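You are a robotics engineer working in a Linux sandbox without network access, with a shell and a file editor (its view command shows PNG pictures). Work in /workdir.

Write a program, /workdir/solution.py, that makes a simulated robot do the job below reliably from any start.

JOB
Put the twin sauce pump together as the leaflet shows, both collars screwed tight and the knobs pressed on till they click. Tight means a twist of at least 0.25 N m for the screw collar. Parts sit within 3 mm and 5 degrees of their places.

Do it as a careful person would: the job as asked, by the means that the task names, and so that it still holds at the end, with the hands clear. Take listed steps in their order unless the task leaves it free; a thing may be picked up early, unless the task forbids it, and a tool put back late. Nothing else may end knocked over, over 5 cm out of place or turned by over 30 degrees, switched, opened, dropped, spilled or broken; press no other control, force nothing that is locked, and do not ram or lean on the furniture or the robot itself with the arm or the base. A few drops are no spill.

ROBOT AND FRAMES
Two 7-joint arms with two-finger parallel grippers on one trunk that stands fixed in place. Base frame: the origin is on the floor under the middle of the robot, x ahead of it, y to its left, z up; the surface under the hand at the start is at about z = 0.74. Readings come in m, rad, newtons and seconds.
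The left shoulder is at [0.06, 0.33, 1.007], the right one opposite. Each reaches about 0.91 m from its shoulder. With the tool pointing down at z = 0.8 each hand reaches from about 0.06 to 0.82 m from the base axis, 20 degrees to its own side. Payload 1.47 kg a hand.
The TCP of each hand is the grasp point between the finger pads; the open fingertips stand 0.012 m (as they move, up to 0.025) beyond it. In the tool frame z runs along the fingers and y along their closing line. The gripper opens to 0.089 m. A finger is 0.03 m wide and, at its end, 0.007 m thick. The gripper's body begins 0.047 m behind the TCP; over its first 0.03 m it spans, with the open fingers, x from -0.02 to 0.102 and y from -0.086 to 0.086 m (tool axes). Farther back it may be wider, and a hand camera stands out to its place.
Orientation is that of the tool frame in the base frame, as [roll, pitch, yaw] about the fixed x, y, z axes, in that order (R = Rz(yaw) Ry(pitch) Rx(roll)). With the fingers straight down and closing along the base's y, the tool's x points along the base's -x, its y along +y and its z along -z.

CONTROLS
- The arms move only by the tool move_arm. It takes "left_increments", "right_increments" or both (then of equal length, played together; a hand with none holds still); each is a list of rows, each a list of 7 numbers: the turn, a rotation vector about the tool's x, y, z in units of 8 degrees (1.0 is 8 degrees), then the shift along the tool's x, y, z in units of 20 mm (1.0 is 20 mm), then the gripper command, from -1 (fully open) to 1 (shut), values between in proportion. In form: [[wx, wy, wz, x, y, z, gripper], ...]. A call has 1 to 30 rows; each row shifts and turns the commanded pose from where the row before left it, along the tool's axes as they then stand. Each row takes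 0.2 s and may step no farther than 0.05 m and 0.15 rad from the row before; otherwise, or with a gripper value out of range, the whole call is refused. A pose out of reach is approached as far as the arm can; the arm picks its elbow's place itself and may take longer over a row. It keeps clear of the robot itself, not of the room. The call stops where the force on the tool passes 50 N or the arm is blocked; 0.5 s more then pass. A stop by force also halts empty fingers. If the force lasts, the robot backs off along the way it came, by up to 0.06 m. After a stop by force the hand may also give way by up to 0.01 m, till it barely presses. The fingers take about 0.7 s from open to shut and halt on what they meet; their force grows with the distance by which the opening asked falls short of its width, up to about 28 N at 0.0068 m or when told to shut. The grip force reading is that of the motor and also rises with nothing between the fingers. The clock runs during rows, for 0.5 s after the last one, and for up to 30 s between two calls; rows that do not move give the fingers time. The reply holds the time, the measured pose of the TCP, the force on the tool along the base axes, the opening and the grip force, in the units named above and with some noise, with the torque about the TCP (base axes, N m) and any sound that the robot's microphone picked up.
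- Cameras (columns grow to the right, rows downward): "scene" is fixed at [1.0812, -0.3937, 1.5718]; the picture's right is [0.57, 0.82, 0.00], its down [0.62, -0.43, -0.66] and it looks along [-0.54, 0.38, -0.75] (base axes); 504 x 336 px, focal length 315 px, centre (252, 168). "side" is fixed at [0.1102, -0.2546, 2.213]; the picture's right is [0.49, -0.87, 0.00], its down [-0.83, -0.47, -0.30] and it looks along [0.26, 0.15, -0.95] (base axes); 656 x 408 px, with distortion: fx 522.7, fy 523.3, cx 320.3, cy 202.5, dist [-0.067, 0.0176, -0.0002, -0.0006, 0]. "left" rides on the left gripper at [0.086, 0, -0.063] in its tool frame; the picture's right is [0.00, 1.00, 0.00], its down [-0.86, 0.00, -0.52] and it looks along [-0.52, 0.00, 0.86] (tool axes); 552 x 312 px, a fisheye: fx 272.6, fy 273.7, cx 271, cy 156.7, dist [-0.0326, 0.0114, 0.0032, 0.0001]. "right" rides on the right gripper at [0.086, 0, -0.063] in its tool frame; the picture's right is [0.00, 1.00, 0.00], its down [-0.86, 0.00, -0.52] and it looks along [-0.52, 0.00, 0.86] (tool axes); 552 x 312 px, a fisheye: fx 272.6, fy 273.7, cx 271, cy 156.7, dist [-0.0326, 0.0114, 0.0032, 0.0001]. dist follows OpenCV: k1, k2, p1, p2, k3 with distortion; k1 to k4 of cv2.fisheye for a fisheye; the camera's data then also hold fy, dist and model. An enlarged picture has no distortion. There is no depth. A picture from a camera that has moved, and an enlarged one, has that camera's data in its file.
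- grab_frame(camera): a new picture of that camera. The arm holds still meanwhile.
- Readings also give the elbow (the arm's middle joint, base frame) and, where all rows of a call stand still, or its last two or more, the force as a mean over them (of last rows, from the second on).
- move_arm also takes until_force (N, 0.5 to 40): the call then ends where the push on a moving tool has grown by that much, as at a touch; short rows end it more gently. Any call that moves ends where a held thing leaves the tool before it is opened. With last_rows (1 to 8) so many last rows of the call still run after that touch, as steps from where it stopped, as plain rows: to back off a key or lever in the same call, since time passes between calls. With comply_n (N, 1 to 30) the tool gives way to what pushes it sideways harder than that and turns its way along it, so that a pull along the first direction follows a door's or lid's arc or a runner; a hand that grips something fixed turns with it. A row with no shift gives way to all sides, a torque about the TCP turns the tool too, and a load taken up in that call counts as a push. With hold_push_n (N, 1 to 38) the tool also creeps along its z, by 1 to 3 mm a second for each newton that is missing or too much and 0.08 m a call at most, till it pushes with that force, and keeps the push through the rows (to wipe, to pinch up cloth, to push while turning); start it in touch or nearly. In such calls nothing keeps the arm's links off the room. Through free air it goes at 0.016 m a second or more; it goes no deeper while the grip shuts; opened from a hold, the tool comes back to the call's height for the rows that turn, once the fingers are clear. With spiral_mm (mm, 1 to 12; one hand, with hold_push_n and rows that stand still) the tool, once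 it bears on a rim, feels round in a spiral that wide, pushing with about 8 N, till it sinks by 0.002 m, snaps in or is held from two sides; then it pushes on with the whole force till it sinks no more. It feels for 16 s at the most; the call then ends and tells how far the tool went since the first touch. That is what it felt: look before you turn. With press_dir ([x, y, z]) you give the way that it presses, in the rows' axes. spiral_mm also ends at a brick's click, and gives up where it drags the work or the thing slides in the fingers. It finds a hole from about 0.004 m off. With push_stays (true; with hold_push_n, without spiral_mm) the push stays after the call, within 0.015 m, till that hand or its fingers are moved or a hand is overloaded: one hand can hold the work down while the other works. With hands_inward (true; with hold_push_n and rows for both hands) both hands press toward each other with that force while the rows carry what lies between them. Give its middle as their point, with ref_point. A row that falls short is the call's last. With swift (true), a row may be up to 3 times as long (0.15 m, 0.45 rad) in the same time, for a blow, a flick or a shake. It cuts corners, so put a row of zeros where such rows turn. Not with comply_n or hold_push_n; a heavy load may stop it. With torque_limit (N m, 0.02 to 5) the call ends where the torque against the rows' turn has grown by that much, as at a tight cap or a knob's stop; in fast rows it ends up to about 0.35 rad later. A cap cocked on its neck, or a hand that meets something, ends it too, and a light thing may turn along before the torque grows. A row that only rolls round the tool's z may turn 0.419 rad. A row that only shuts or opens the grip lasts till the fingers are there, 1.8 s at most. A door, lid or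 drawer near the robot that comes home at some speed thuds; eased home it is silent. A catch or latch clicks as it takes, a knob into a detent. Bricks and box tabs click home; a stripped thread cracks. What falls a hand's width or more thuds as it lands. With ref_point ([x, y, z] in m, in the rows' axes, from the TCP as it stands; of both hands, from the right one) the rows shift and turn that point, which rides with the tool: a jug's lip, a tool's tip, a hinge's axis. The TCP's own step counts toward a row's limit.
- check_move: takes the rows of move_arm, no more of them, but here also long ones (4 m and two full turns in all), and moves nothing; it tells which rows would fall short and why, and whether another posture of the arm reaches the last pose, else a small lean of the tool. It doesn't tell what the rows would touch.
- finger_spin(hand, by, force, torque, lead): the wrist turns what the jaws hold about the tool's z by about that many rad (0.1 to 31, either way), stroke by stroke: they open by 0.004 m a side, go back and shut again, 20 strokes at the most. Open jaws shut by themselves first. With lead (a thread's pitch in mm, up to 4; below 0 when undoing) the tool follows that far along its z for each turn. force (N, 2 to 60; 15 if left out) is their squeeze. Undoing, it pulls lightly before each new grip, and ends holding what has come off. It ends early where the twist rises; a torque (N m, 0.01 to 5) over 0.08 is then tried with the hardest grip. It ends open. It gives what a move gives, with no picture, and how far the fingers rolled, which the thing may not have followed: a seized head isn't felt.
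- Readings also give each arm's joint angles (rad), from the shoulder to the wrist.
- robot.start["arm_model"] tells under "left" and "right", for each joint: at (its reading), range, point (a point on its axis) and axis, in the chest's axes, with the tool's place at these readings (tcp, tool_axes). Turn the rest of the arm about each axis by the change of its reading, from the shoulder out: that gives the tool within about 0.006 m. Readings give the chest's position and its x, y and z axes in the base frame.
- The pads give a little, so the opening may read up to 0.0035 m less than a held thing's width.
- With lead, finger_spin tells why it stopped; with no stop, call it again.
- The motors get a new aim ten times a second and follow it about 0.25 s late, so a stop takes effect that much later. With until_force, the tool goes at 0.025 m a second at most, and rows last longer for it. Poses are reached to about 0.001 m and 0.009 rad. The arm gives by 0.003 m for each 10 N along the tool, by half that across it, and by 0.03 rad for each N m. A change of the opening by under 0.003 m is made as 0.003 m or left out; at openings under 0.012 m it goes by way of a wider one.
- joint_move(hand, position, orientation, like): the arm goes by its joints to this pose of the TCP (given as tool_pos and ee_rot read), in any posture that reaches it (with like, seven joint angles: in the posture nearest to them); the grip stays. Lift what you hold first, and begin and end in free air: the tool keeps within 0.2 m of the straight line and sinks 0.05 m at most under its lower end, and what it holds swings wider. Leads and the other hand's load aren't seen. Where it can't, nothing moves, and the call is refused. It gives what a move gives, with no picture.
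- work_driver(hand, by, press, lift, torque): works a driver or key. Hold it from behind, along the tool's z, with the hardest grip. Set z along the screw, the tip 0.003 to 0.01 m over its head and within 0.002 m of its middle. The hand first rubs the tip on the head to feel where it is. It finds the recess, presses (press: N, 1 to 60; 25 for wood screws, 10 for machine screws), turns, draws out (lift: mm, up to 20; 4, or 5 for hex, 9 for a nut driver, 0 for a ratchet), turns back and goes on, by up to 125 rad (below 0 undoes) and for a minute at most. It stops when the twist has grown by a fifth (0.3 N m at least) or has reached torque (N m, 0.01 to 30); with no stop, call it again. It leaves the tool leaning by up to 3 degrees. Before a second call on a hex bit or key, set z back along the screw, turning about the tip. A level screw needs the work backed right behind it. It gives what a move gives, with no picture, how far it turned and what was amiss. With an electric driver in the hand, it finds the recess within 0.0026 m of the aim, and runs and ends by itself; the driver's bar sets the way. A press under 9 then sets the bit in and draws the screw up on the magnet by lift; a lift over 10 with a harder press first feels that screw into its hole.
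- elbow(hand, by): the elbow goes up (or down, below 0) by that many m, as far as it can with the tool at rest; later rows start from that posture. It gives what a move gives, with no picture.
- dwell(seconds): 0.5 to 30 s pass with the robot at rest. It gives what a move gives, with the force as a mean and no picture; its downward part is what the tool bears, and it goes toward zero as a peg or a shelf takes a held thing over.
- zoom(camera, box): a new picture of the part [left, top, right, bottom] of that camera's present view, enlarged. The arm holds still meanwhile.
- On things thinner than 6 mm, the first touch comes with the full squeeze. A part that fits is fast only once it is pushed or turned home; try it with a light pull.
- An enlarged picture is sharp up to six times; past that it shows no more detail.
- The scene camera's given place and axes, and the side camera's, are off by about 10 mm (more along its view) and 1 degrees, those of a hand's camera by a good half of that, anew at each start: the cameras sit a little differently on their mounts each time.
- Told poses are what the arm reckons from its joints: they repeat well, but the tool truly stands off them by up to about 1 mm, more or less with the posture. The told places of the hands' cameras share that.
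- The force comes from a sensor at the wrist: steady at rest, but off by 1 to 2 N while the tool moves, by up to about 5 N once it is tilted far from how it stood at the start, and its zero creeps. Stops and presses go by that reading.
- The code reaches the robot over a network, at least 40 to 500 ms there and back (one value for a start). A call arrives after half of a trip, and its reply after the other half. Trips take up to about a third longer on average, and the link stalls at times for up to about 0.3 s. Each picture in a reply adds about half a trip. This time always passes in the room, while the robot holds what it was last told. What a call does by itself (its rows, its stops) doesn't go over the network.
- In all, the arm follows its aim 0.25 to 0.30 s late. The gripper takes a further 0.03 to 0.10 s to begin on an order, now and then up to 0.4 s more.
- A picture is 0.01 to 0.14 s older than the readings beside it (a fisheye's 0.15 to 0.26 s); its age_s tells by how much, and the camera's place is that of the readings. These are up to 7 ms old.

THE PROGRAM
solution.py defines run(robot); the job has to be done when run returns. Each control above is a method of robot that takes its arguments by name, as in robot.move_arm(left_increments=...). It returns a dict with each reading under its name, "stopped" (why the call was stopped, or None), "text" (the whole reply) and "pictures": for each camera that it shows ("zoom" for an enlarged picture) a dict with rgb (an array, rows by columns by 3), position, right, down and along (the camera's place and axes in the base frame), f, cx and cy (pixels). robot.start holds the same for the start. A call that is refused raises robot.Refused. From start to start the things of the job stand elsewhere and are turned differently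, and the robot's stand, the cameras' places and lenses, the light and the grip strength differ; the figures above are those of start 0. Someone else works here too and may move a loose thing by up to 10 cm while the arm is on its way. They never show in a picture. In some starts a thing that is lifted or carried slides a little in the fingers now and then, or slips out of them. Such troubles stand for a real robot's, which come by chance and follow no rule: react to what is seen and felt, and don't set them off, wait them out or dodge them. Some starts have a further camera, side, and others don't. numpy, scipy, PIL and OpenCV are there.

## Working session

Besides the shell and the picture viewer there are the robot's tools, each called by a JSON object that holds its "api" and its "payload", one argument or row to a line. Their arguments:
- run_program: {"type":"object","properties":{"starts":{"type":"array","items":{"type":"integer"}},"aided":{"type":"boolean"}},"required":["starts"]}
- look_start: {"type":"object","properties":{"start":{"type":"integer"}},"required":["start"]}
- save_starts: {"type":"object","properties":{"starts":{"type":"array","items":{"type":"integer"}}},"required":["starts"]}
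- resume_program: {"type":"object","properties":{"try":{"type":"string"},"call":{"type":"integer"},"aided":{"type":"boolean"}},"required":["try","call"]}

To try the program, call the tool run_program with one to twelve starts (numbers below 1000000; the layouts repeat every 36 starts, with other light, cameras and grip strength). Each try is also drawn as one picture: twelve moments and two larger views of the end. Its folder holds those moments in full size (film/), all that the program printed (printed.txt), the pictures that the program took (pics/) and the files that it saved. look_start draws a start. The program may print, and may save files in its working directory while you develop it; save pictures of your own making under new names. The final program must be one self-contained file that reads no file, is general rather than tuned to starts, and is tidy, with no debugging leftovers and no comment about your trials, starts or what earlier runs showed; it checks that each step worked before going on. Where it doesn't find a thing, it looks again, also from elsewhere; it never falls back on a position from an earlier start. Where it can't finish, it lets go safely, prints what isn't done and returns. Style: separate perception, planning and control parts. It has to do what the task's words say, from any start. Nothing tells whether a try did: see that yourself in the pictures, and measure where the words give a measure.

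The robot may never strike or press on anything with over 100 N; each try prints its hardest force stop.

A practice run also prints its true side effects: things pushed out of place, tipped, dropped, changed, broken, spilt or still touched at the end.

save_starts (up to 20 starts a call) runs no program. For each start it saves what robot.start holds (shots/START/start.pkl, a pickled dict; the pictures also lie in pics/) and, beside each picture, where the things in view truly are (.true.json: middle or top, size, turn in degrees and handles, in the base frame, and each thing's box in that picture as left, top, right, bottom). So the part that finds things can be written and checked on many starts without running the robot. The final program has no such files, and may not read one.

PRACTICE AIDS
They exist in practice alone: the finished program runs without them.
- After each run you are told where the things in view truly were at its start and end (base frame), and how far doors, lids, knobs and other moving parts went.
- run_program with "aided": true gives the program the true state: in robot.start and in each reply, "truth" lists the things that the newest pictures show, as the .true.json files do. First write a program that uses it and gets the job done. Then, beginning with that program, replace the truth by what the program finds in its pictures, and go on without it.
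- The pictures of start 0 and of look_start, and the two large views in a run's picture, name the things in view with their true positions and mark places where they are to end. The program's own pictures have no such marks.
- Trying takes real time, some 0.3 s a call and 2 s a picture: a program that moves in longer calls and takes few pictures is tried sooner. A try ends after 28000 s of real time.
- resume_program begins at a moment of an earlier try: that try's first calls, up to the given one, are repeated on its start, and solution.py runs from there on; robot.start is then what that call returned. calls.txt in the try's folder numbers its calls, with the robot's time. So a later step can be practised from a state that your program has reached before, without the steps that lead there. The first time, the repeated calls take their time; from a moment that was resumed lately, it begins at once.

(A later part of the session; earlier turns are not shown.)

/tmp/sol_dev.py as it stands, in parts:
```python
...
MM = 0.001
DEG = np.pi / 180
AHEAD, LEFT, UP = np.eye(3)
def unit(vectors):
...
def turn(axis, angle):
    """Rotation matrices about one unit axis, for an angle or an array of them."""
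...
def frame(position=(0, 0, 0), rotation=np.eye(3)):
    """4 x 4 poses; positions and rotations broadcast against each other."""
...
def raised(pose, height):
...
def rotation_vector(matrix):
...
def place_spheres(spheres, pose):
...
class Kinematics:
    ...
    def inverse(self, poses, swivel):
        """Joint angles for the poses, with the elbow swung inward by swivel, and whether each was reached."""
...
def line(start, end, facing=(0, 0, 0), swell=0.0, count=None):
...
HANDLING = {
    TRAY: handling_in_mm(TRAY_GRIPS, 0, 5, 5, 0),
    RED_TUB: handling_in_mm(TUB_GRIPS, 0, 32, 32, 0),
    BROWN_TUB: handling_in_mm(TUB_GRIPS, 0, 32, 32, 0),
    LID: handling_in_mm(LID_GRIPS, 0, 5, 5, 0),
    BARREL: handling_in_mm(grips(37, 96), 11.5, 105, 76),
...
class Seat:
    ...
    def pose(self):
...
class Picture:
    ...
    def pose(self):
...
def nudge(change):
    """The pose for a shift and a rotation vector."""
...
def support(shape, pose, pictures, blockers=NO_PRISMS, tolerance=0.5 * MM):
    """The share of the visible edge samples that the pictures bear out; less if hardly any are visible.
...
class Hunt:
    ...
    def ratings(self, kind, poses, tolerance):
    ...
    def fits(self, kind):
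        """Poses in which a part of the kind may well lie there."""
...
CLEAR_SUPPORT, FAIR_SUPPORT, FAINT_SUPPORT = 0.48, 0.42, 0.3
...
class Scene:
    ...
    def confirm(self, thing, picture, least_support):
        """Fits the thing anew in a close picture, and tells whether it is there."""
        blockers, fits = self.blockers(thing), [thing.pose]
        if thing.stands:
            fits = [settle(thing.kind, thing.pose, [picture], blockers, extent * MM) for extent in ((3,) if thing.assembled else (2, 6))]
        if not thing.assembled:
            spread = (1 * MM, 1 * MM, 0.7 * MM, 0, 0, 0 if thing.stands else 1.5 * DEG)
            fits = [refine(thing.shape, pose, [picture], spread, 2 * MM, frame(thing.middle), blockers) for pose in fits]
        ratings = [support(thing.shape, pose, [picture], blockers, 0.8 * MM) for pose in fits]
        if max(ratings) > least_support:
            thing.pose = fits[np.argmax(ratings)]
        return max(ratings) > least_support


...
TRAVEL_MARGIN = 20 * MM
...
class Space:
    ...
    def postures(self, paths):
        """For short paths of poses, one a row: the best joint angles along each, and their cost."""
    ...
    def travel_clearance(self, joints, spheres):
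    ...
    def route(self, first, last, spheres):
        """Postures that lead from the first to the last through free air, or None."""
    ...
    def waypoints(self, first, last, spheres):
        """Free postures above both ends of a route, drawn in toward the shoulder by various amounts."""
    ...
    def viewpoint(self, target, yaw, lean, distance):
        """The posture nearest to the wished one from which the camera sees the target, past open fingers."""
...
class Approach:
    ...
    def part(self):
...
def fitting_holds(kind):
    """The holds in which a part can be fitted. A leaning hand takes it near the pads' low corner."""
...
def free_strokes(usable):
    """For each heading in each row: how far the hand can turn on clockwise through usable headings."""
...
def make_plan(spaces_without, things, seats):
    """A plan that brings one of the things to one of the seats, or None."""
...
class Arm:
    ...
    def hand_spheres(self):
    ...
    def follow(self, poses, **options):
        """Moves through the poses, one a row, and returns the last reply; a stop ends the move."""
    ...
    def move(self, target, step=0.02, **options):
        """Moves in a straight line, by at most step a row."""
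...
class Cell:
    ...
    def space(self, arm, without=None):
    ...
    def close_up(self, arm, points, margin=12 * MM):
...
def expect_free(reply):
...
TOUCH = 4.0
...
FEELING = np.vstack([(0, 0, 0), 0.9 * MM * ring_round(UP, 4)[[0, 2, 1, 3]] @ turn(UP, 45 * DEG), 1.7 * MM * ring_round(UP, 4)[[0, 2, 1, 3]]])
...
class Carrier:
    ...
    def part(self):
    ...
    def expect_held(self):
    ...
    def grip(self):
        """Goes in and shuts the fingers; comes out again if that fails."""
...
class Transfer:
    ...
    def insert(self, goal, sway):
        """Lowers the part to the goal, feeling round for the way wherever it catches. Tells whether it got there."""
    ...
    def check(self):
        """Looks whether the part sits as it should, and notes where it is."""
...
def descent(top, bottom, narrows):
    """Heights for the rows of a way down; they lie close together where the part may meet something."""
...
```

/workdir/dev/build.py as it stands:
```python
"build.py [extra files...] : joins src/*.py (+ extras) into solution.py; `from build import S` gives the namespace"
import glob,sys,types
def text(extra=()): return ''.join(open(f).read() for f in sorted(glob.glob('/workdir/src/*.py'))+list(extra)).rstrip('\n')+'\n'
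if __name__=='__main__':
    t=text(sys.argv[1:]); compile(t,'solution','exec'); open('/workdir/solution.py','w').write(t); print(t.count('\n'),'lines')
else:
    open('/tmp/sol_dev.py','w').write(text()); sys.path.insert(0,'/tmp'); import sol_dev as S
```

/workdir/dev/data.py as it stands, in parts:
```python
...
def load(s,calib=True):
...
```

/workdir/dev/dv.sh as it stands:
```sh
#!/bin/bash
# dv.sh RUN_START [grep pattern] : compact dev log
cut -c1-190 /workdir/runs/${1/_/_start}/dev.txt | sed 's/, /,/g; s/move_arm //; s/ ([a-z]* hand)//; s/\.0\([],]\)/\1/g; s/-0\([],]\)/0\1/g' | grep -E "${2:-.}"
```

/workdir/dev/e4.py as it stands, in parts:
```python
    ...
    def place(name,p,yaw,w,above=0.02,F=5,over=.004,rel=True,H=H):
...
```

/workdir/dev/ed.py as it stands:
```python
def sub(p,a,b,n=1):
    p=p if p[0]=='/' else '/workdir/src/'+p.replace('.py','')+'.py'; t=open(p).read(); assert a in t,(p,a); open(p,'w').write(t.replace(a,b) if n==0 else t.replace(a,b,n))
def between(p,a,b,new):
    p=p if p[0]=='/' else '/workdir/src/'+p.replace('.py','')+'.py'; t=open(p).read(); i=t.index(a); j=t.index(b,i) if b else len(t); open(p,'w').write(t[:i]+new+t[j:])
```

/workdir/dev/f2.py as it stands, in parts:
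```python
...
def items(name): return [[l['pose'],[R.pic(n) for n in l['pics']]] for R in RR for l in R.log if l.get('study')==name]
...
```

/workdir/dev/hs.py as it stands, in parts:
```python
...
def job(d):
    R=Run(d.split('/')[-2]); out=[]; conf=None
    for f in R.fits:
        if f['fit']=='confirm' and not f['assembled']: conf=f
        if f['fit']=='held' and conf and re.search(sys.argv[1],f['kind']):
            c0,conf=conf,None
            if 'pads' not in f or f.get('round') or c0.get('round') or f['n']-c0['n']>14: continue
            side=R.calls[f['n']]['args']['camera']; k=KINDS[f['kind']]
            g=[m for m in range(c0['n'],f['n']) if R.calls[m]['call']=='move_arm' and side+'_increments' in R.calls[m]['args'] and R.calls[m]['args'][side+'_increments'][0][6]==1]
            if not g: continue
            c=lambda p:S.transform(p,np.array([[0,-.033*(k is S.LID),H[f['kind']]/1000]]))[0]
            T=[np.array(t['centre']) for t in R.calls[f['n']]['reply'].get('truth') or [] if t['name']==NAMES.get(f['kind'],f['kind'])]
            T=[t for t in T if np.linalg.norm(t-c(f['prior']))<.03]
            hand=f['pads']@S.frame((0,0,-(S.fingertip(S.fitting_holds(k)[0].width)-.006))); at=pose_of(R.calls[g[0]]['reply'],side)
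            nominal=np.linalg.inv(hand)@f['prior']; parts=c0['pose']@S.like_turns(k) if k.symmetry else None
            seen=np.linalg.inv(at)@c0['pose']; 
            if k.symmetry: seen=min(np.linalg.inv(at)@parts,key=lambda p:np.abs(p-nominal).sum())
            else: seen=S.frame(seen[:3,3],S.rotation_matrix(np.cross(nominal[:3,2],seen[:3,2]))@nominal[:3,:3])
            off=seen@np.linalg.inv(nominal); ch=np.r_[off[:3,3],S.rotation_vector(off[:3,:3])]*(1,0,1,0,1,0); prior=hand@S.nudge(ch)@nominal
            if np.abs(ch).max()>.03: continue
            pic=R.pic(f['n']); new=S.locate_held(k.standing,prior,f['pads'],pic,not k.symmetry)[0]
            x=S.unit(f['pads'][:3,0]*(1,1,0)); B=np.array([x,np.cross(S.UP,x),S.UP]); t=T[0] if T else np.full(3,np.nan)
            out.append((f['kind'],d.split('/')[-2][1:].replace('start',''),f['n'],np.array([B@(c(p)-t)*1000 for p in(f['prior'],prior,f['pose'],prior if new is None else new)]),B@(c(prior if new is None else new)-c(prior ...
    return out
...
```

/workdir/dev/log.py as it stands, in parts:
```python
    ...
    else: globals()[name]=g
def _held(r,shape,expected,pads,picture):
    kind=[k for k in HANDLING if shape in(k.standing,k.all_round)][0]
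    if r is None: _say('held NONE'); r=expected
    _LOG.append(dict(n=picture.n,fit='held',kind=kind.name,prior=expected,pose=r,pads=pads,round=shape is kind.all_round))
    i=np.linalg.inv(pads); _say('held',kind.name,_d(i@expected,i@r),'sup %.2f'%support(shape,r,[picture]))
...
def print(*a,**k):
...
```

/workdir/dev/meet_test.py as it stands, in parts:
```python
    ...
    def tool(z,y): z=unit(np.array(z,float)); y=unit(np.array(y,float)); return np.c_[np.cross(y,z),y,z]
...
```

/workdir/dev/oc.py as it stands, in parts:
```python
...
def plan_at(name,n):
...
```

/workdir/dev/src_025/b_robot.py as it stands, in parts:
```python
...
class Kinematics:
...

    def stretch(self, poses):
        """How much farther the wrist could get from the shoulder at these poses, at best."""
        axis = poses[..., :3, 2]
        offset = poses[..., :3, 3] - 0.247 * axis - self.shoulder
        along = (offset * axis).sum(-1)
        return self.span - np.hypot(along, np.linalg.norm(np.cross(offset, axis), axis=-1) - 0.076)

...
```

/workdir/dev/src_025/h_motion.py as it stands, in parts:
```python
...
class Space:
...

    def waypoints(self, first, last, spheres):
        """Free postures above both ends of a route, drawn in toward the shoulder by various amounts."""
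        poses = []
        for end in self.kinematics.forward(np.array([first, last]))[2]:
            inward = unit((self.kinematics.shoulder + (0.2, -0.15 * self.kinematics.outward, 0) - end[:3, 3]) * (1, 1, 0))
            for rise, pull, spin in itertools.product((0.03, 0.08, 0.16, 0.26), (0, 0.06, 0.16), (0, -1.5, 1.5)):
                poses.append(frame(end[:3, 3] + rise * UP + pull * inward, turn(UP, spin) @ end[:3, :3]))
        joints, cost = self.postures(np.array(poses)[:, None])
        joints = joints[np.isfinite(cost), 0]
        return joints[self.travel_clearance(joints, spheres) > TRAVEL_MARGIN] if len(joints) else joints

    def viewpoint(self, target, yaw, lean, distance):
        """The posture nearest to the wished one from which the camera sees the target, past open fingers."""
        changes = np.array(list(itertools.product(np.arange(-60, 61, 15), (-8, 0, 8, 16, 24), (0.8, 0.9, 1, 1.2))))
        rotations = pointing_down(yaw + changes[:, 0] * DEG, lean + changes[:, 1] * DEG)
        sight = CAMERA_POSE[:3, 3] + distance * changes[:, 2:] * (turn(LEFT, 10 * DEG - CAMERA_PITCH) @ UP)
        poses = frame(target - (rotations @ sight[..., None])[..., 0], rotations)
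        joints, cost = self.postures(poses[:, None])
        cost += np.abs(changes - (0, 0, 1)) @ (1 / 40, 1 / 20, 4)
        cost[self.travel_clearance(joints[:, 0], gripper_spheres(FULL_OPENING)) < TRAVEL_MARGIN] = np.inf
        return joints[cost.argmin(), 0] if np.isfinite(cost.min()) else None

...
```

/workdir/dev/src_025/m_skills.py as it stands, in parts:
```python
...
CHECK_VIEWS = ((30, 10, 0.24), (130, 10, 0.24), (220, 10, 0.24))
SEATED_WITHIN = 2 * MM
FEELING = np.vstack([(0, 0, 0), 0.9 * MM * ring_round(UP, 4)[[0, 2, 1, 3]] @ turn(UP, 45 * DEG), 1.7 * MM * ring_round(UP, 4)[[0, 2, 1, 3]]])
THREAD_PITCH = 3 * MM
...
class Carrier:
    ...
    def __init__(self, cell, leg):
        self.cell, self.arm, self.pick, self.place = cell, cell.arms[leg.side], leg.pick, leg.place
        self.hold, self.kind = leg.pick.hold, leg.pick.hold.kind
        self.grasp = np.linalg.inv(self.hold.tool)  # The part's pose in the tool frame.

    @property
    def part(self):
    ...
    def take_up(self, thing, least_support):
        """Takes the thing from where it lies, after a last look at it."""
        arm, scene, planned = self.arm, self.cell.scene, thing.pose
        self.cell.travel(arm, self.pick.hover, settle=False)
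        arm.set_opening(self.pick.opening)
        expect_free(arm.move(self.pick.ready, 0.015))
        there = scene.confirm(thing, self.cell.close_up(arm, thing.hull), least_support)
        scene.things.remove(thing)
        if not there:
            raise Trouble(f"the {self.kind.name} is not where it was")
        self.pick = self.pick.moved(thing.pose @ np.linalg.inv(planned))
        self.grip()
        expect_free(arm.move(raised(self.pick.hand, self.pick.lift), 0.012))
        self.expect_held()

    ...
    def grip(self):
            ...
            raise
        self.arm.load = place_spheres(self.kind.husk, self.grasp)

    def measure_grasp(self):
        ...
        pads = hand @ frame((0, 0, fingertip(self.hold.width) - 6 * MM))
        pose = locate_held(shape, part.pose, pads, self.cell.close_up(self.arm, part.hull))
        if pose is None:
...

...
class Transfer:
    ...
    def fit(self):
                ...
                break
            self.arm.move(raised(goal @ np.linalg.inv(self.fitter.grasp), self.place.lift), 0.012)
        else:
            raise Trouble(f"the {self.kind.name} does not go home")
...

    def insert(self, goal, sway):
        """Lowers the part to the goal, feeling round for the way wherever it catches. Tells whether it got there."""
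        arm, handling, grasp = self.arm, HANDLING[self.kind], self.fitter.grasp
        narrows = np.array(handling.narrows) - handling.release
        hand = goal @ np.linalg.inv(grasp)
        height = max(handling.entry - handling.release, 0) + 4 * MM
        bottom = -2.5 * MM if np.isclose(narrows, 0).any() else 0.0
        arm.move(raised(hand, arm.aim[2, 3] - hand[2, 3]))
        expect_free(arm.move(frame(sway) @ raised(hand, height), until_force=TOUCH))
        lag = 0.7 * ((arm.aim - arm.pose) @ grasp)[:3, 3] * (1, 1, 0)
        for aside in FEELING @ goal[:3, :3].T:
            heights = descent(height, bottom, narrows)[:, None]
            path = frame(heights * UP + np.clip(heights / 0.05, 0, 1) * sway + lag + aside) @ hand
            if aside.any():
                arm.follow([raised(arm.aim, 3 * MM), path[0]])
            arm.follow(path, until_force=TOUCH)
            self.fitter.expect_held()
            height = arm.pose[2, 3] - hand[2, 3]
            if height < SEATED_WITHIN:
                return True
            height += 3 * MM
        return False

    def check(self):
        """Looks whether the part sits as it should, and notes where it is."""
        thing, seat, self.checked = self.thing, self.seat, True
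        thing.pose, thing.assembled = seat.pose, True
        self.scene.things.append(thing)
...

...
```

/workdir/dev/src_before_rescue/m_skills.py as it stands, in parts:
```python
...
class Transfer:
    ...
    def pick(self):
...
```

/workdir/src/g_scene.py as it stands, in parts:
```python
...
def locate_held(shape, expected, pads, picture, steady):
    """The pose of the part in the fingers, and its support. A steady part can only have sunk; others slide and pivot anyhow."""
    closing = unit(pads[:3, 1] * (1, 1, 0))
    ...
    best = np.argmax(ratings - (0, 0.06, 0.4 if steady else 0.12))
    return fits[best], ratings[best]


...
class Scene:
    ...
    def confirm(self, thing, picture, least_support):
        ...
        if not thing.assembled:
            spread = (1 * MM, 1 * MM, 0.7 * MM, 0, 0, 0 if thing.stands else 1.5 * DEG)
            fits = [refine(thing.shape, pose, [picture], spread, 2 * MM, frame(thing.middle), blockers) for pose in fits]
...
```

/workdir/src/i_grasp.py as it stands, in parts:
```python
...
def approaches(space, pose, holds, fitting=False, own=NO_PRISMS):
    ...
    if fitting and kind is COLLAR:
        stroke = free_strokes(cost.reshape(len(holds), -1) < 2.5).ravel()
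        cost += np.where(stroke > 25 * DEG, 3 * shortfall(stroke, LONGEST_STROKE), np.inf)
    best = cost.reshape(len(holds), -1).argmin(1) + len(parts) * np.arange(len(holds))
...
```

```bash
cd /workdir/dev; export OMP_NUM_THREADS=1 OPENBLAS_NUM_THREADS=1; python3 - <<'E'
from ed import *
sub('g_scene','''fingers, and its support. A steady part can only have sunk; others slide and pivot anyhow.''','''fingers, or None. A steady part can only have sunk; others slide and pivot anyhow.''')
sub('g_scene','    return fits[best], ratings[best]\n','    return fits[best] if ratings[best] > FAIR_SUPPORT else None\n')
sub('/workdir/dev/hs.py',"not k.symmetry)[0]","not k.symmetry)")
sub('g_scene','spread = (1 * MM, 1 * MM, 0.7 * MM, 0, 0, 0 if thing.stands else 1.5 * DEG)','spread = (1 * MM, 1 * MM, 0, 0, 0, 0) if thing.stands else (1 * MM, 1 * MM, 0.7 * MM, 0, 0, 1.5 * DEG)')
between('h_motion','    def waypoints(','    def viewpoint(','''    def waypoints(self, first, last, spheres):
        """Free postures above both ends of a route: drawn in toward the shoulder, or with the elbow swung far round."""
        poses, ends = [], self.kinematics.forward(np.array([first, last]))[2]
        for end in ends:
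            inward = unit((self.kinematics.shoulder + (0.2, -0.15 * self.kinematics.outward, 0) - end[:3, 3]) * (1, 1, 0))
            for rise, pull, spin in itertools.product((0.03, 0.08, 0.16, 0.26), (0, 0.06, 0.16), (0, -1.5, 1.5)):
                poses.append(frame(end[:3, 3] + rise * UP + pull * inward, turn(UP, spin) @ end[:3, :3]))
        joints, cost = self.postures(np.array(poses)[:, None])
        rises, swivels = np.array(list(itertools.product((0.04, 0.12), (-1.2, -0.8, -0.4, 0.4, 0.8, 1.2)))).T
        swung, reached = self.kinematics.inverse(raised(ends[0], rises), swivels)
        joints = np.vstack([joints[np.isfinite(cost), 0], swung[reached]])
        return joints[self.travel_clearance(joints, spheres) > TRAVEL_MARGIN] if len(joints) else joints

''')
sub('b_robot','''    def stretch(self, poses):''','''    def roll_left(self, joints):
        """How far the last joint can still turn the tool forward about its z."""
        forward = self.axes[6] @ self.tool[:3, 2] > 0
        return self.limits[6, 1] - joints[..., 6] if forward else joints[..., 6] - self.limits[6, 0]

    def stretch(self, poses):''')
sub('i_grasp','''        stroke = free_strokes(cost.reshape(len(holds), -1) < 2.5).ravel()
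''','''        stroke = np.minimum(free_strokes(cost.reshape(len(holds), -1) < 2.5).ravel(), space.kinematics.roll_left(hovers) - 0.4)
''')
sub('m_skills','''        self.grasp = np.linalg.inv(self.hold.tool)  # The part's pose in the tool frame.
''','''        self.grasp = np.linalg.inv(self.hold.tool)  # The part's pose in the tool frame.
        self.steady = False  # Whether a round part hangs in the fingers just as it stood on the table.
''')
sub('m_skills','''        self.grip()
        expect_free(arm.move(raised(self.pick.hand, self.pick.lift), 0.012))''','''        self.grip()
        self.steady = thing.stands and not self.kind.symmetry and self.hold in fitting_holds(self.kind)
        expect_free(arm.move(raised(self.pick.hand, self.pick.lift), 0.012))''')
sub('m_skills','''        self.arm.load = place_spheres(self.kind.husk, self.grasp)
''','''        missed = np.linalg.inv(self.arm.pose) @ self.pick.hand  # The pads centre the part only along their closing line.
        self.grasp = nudge(np.r_[missed[:3, 3], rotation_vector(missed[:3, :3])] * (1, 0, 1, 0, 1, 0)) @ self.grasp
        self.arm.load = place_spheres(self.kind.husk, self.grasp)
''')
sub('m_skills','self.cell.close_up(self.arm, part.hull))','self.cell.close_up(self.arm, part.hull), self.steady)')
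sub('m_skills','''            self.arm.move(raised(goal @ np.linalg.inv(self.fitter.grasp), self.place.lift), 0.012)
''','''            self.fitter.steady = False
''')
between('m_skills','    def insert(self','    def check(self','''    def insert(self, goal, sway):
        """Lowers the part to the goal, feeling round for the way wherever it catches. If there is none, it comes up again."""
        arm, handling, grasp = self.arm, HANDLING[self.kind], self.fitter.grasp
        narrows = np.array(handling.narrows) - handling.release
        hand = goal @ np.linalg.inv(grasp)
        height = max(handling.entry - handling.release, 0) + 4 * MM
        bottom = -2.5 * MM if np.isclose(narrows, 0).any() else 0.0
        arm.move(raised(hand, arm.aim[2, 3] - hand[2, 3]))
        if arm.move(frame(sway) @ raised(hand, height), until_force=TOUCH)["stopped"]:
            height = arm.pose[2, 3] - hand[2, 3] + 3 * MM
        lag = 0.7 * ((arm.aim - arm.pose) @ grasp)[:3, 3] * (1, 1, 0)
        for aside in FEELING @ goal[:3, :3].T:
            self.fitter.expect_held()
            heights = descent(height, bottom, narrows)[:, None]
            path = frame(heights * UP + np.clip(heights / 0.05, 0, 1) * sway + lag + aside) @ hand
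            if aside.any():
                arm.follow([raised(arm.aim, 3 * MM), path[0]])
            arm.follow(path, until_force=TOUCH)
            height = arm.pose[2, 3] - hand[2, 3] + 3 * MM
            if height < handling.home + 3 * MM:
                self.fitter.expect_held()
                return True
        arm.move(frame(-aside) @ path[0])
        arm.move(raised(hand, self.place.lift), 0.012)
        return False

''')
sub('m_skills','SEATED_WITHIN = 2 * MM\n','')
sub('/workdir/dev/log.py','def _held(r,shape,expected,pads,picture):','def _held(r,shape,expected,pads,picture,steady):')
sub('/workdir/dev/log.py',"pads=pads,round","pads=pads,steady=steady,round")
E
cat > /tmp/a.py <<'E'
import sys; sys.path.insert(0,'/workdir/dev')
from oc import *
R,c,things,seats=plan_at('025_12',420); p=S.make_plan(c.spaces,things,seats); l=p.legs[0]; a=c.arms[l.side]
print(l.place.hover.round(2),l.place.stroke,a.kinematics.roll_left(l.place.hover))
r=c.space(a).route(a.joints,l.place.hover,a.hand_spheres()); print(a.joints,np.round(r,2) if r else None)
E
python3 /tmp/a.py; cat cs.py | head -30; grep -n "def settle" -A12 ../src/f_find.py
```

```text
[ 0.54  0.61  0.    1.09 -0.    1.45 -2.58] 2.6179938779914944 5.636795845305341
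[ 1.229  1.401 -1.909  1.484  1.436  1.918  1.497] [[ 1.12  0.69 -1.28  1.2   0.67  1.67  1.81]
 [ 0.54  0.61  0.    1.09 -0.    1.45 -2.58]]
"confirm errors against truth for z spreads"
from hs import *
E={}
for d in sorted(glob.glob('/workdir/runs/02[45]_start*/log.pkl')):
    R=Run(d.split('/')[-2])
    for f in R.fits:
        if f['fit']=='confirm' and f['kind'] in H and f['ok'] and not f['assembled'] and not f['round']:
            k=KINDS[f['kind']]; c=lambda p:S.transform(p,np.array([[0,0,H[f['kind']]/1000]]))[0]
            T=[np.array(t['centre']) for t in R.calls[f['n']]['reply'].get('truth') or [] if t['name']==NAMES.get(f['kind'],f['kind']) and np.linalg.norm(t['centre']-c(f['pose']))<.006]
            if not T: continue
            p=R.fitpic(f); x=S.unit((p.eye-T[0])*(1,1,0)); B=np.array([x,np.cross(S.UP,x),S.UP]); row=[f['prior'],f['pose']]
            fits=[S.settle(k,f['prior'],[p],f['blockers'],e*.001) for e in(2,6)]
            fits=[S.refine(k.standing,q,[p],(.001,.001,0,0,0,0),.002,S.frame(q[:3,3]),f['blockers']) for q in fits]
            row.append(max(fits,key=lambda q:S.support(k.standing,q,[p],f['blockers'],.0008)))
            E.setdefault(f['kind'],[]).append([B@(c(q)-T[0])*1000 for q in row])
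for k,L in E.items():
    L=np.array(L); print(k,len(L),*['| %s %s max %.1f'%(L[:,i].mean(0).round(1),L[:,i].std(0).round(1),np.abs(L[:,i,:2]).max()) for i in range(3)])
82:def settle(kind, pose, pictures, blockers=NO_PRISMS, extent=3 * MM):
83-    """Fits a thing that stands upright at a known height near the pose."""
84-    swing = 1.5 * extent / np.linalg.norm(kind.edges[:, :2], axis=1).mean() if kind.symmetry else 0
85-    pose = search(kind.from_afar, pose, pictures, (extent, extent, 0, 0, 0, swing), extent / 4, blockers=blockers)
86-    return refine(kind.from_afar, pose, pictures, (extent, extent, 0, 0, 0, swing), 1.2 * MM, blockers=blockers)
87-
88-
89-def find(kind, table_map, known, count):
90-    """Up to count things of the kind that are not among the known ones."""
91-    pictures, blockers = table_map.pictures, prisms_of(known)
92-    racks = [thing for thing in known if thing.kind is RACK]
93-    poses = [rack.pose @ frame(np.multiply(place, MM)) for rack in racks for place in RACK_PLACES.get(kind, ())]
94-    poses += table_map.candidates(kind, blockers)
```

```bash
cd /workdir/dev; export OMP_NUM_THREADS=1 OPENBLAS_NUM_THREADS=1; grep -n "RACK_PLACES =" -A2 ../src/f_find.py; python3 - <<'E'
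import json,glob,collections
C=collections.defaultdict(collections.Counter)
for f in glob.glob('/workdir/shots/*/pics/000_scene.true.json'):
    d=json.load(open(f)); d=d if isinstance(d,list) else d.get('things',d)
    for t in d: C[t['name']][(t['centre'][2],t['size'][2])]+=1
for k,v in C.items(): print(k,dict(v))
E
python3 cs.py; for r in 0 3 10 11 12 15 18 20; do ./dv.sh 025_$r update | head -1 >/dev/null; grep -m1 -o "height.*" ../runs/025_start$r/dev.txt; done
```

```text
6:RACK_PLACES = {BALL: [(0, 0, 21)], SPRING: [(50, 0, 5)], PLUNGER: [(100, 0, 5)], BARREL: [(157.2, 0, 5)]}
7-
8-
pump stand {(0.762, 0.044): 36}
drip tray {(0.749, 0.018): 36}
red tub {(0.787, 0.095): 36}
spout lid {(0.756, 0.033): 72}
pump barrel {(0.794, 0.108): 71, (0.799, 0.108): 1}
valve ball {(0.768, 0.016): 72}
spring {(0.758, 0.036): 72}
plunger {(0.777, 0.075): 72}
brown tub {(0.787, 0.095): 36}
screw collar {(0.748, 0.017): 36}
push knob {(0.749, 0.019): 36}
drip tray 14 | [ 0.1 -0.4  0. ] [0.5 0.5 0.3] max 1.4 | [-0.1  0.1  0.3] [0.5 0.3 0.3] max 1.4 | [-0.2  0.1  0. ] [0.5 0.3 0.3] max 1.1
red tub 12 | [-0.1 -0.1  0.3] [0.6 0.8 0.3] max 2.0 | [-0.3  0.1  0.6] [0.4 0.6 0.3] max 0.9 | [-0.4  0.1  0.3] [0.4 0.5 0.3] max 0.9
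brown tub 12 | [0.1 0.1 0.3] [0.4 0.7 0.3] max 1.3 | [-0.3 -0.   0.5] [0.6 0.5 0.7] max 1.3 | [-0.4 -0.1  0.3] [0.7 0.7 0.3] max 2.0
barrel 23 | [ 0.2  0.2 -0. ] [0.5 0.5 0.3] max 1.4 | [0.1 0.1 0.4] [0.5 0.4 0.4] max 1.0 | [-0.1  0.1 -0. ] [0.6 0.4 0.3] max 1.4
ball 20 | [ 0.  -0.1  1. ] [0.6 0.5 0.3] max 1.4 | [-0.2 -0.1  0.5] [0.5 0.4 0.5] max 1.2 | [ 0.1 -0.1  1. ] [0.5 0.4 0.3] max 1.3
spring 25 | [ 0.1  0.1 -0. ] [0.9 0.7 0.3] max 2.4 | [-0.2 -0.1 -0.3] [0.9 0.5 0.9] max 1.8 | [-0.1 -0.1 -0. ] [0.6 0.5 0.3] max 1.4
plunger 24 | [0.1 0.1 0.6] [0.4 0.5 0.3] max 1.0 | [ 0.1 -0.1  0.9] [0.5 0.4 0.6] max 1.0 | [-0.1 -0.1  0.6] [0.5 0.4 0.3] max 1.2
collar 8 | [0.1 0.3 0.1] [0.8 0.4 0.3] max 1.3 | [-0.   0.1  0.8] [0.2 0.3 0.4] max 0.5 | [-0.5  0.2  0.1] [0.2 0.3 0.3] max 0.8
knob 10 | [ 0.2 -0.3 -0.1] [0.8 0.4 0.3] max 1.7 | [ 0.1 -0.2  0.2] [0.4 0.2 0.5] max 0.7 | [-0.1 -0.3 -0.1] [0.5 0.2 0.3] max 0.8
height 739.6
height 740.2
height 740.5
height 740.0
height 740.3
height 739.8
height 739.6
height 740.2
```

```bash
cd /workdir/dev; python3 - <<'E'
from ed import *
sub('f_find','BALL: [(0, 0, 21)]','BALL: [(0, 0, 20.2)]')
sub('g_scene','((3,) if thing.assembled else (2, 6))','((1, 3) if thing.assembled else (2, 6))')
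E
python3 build.py log.py
```

```text
2491 lines
```

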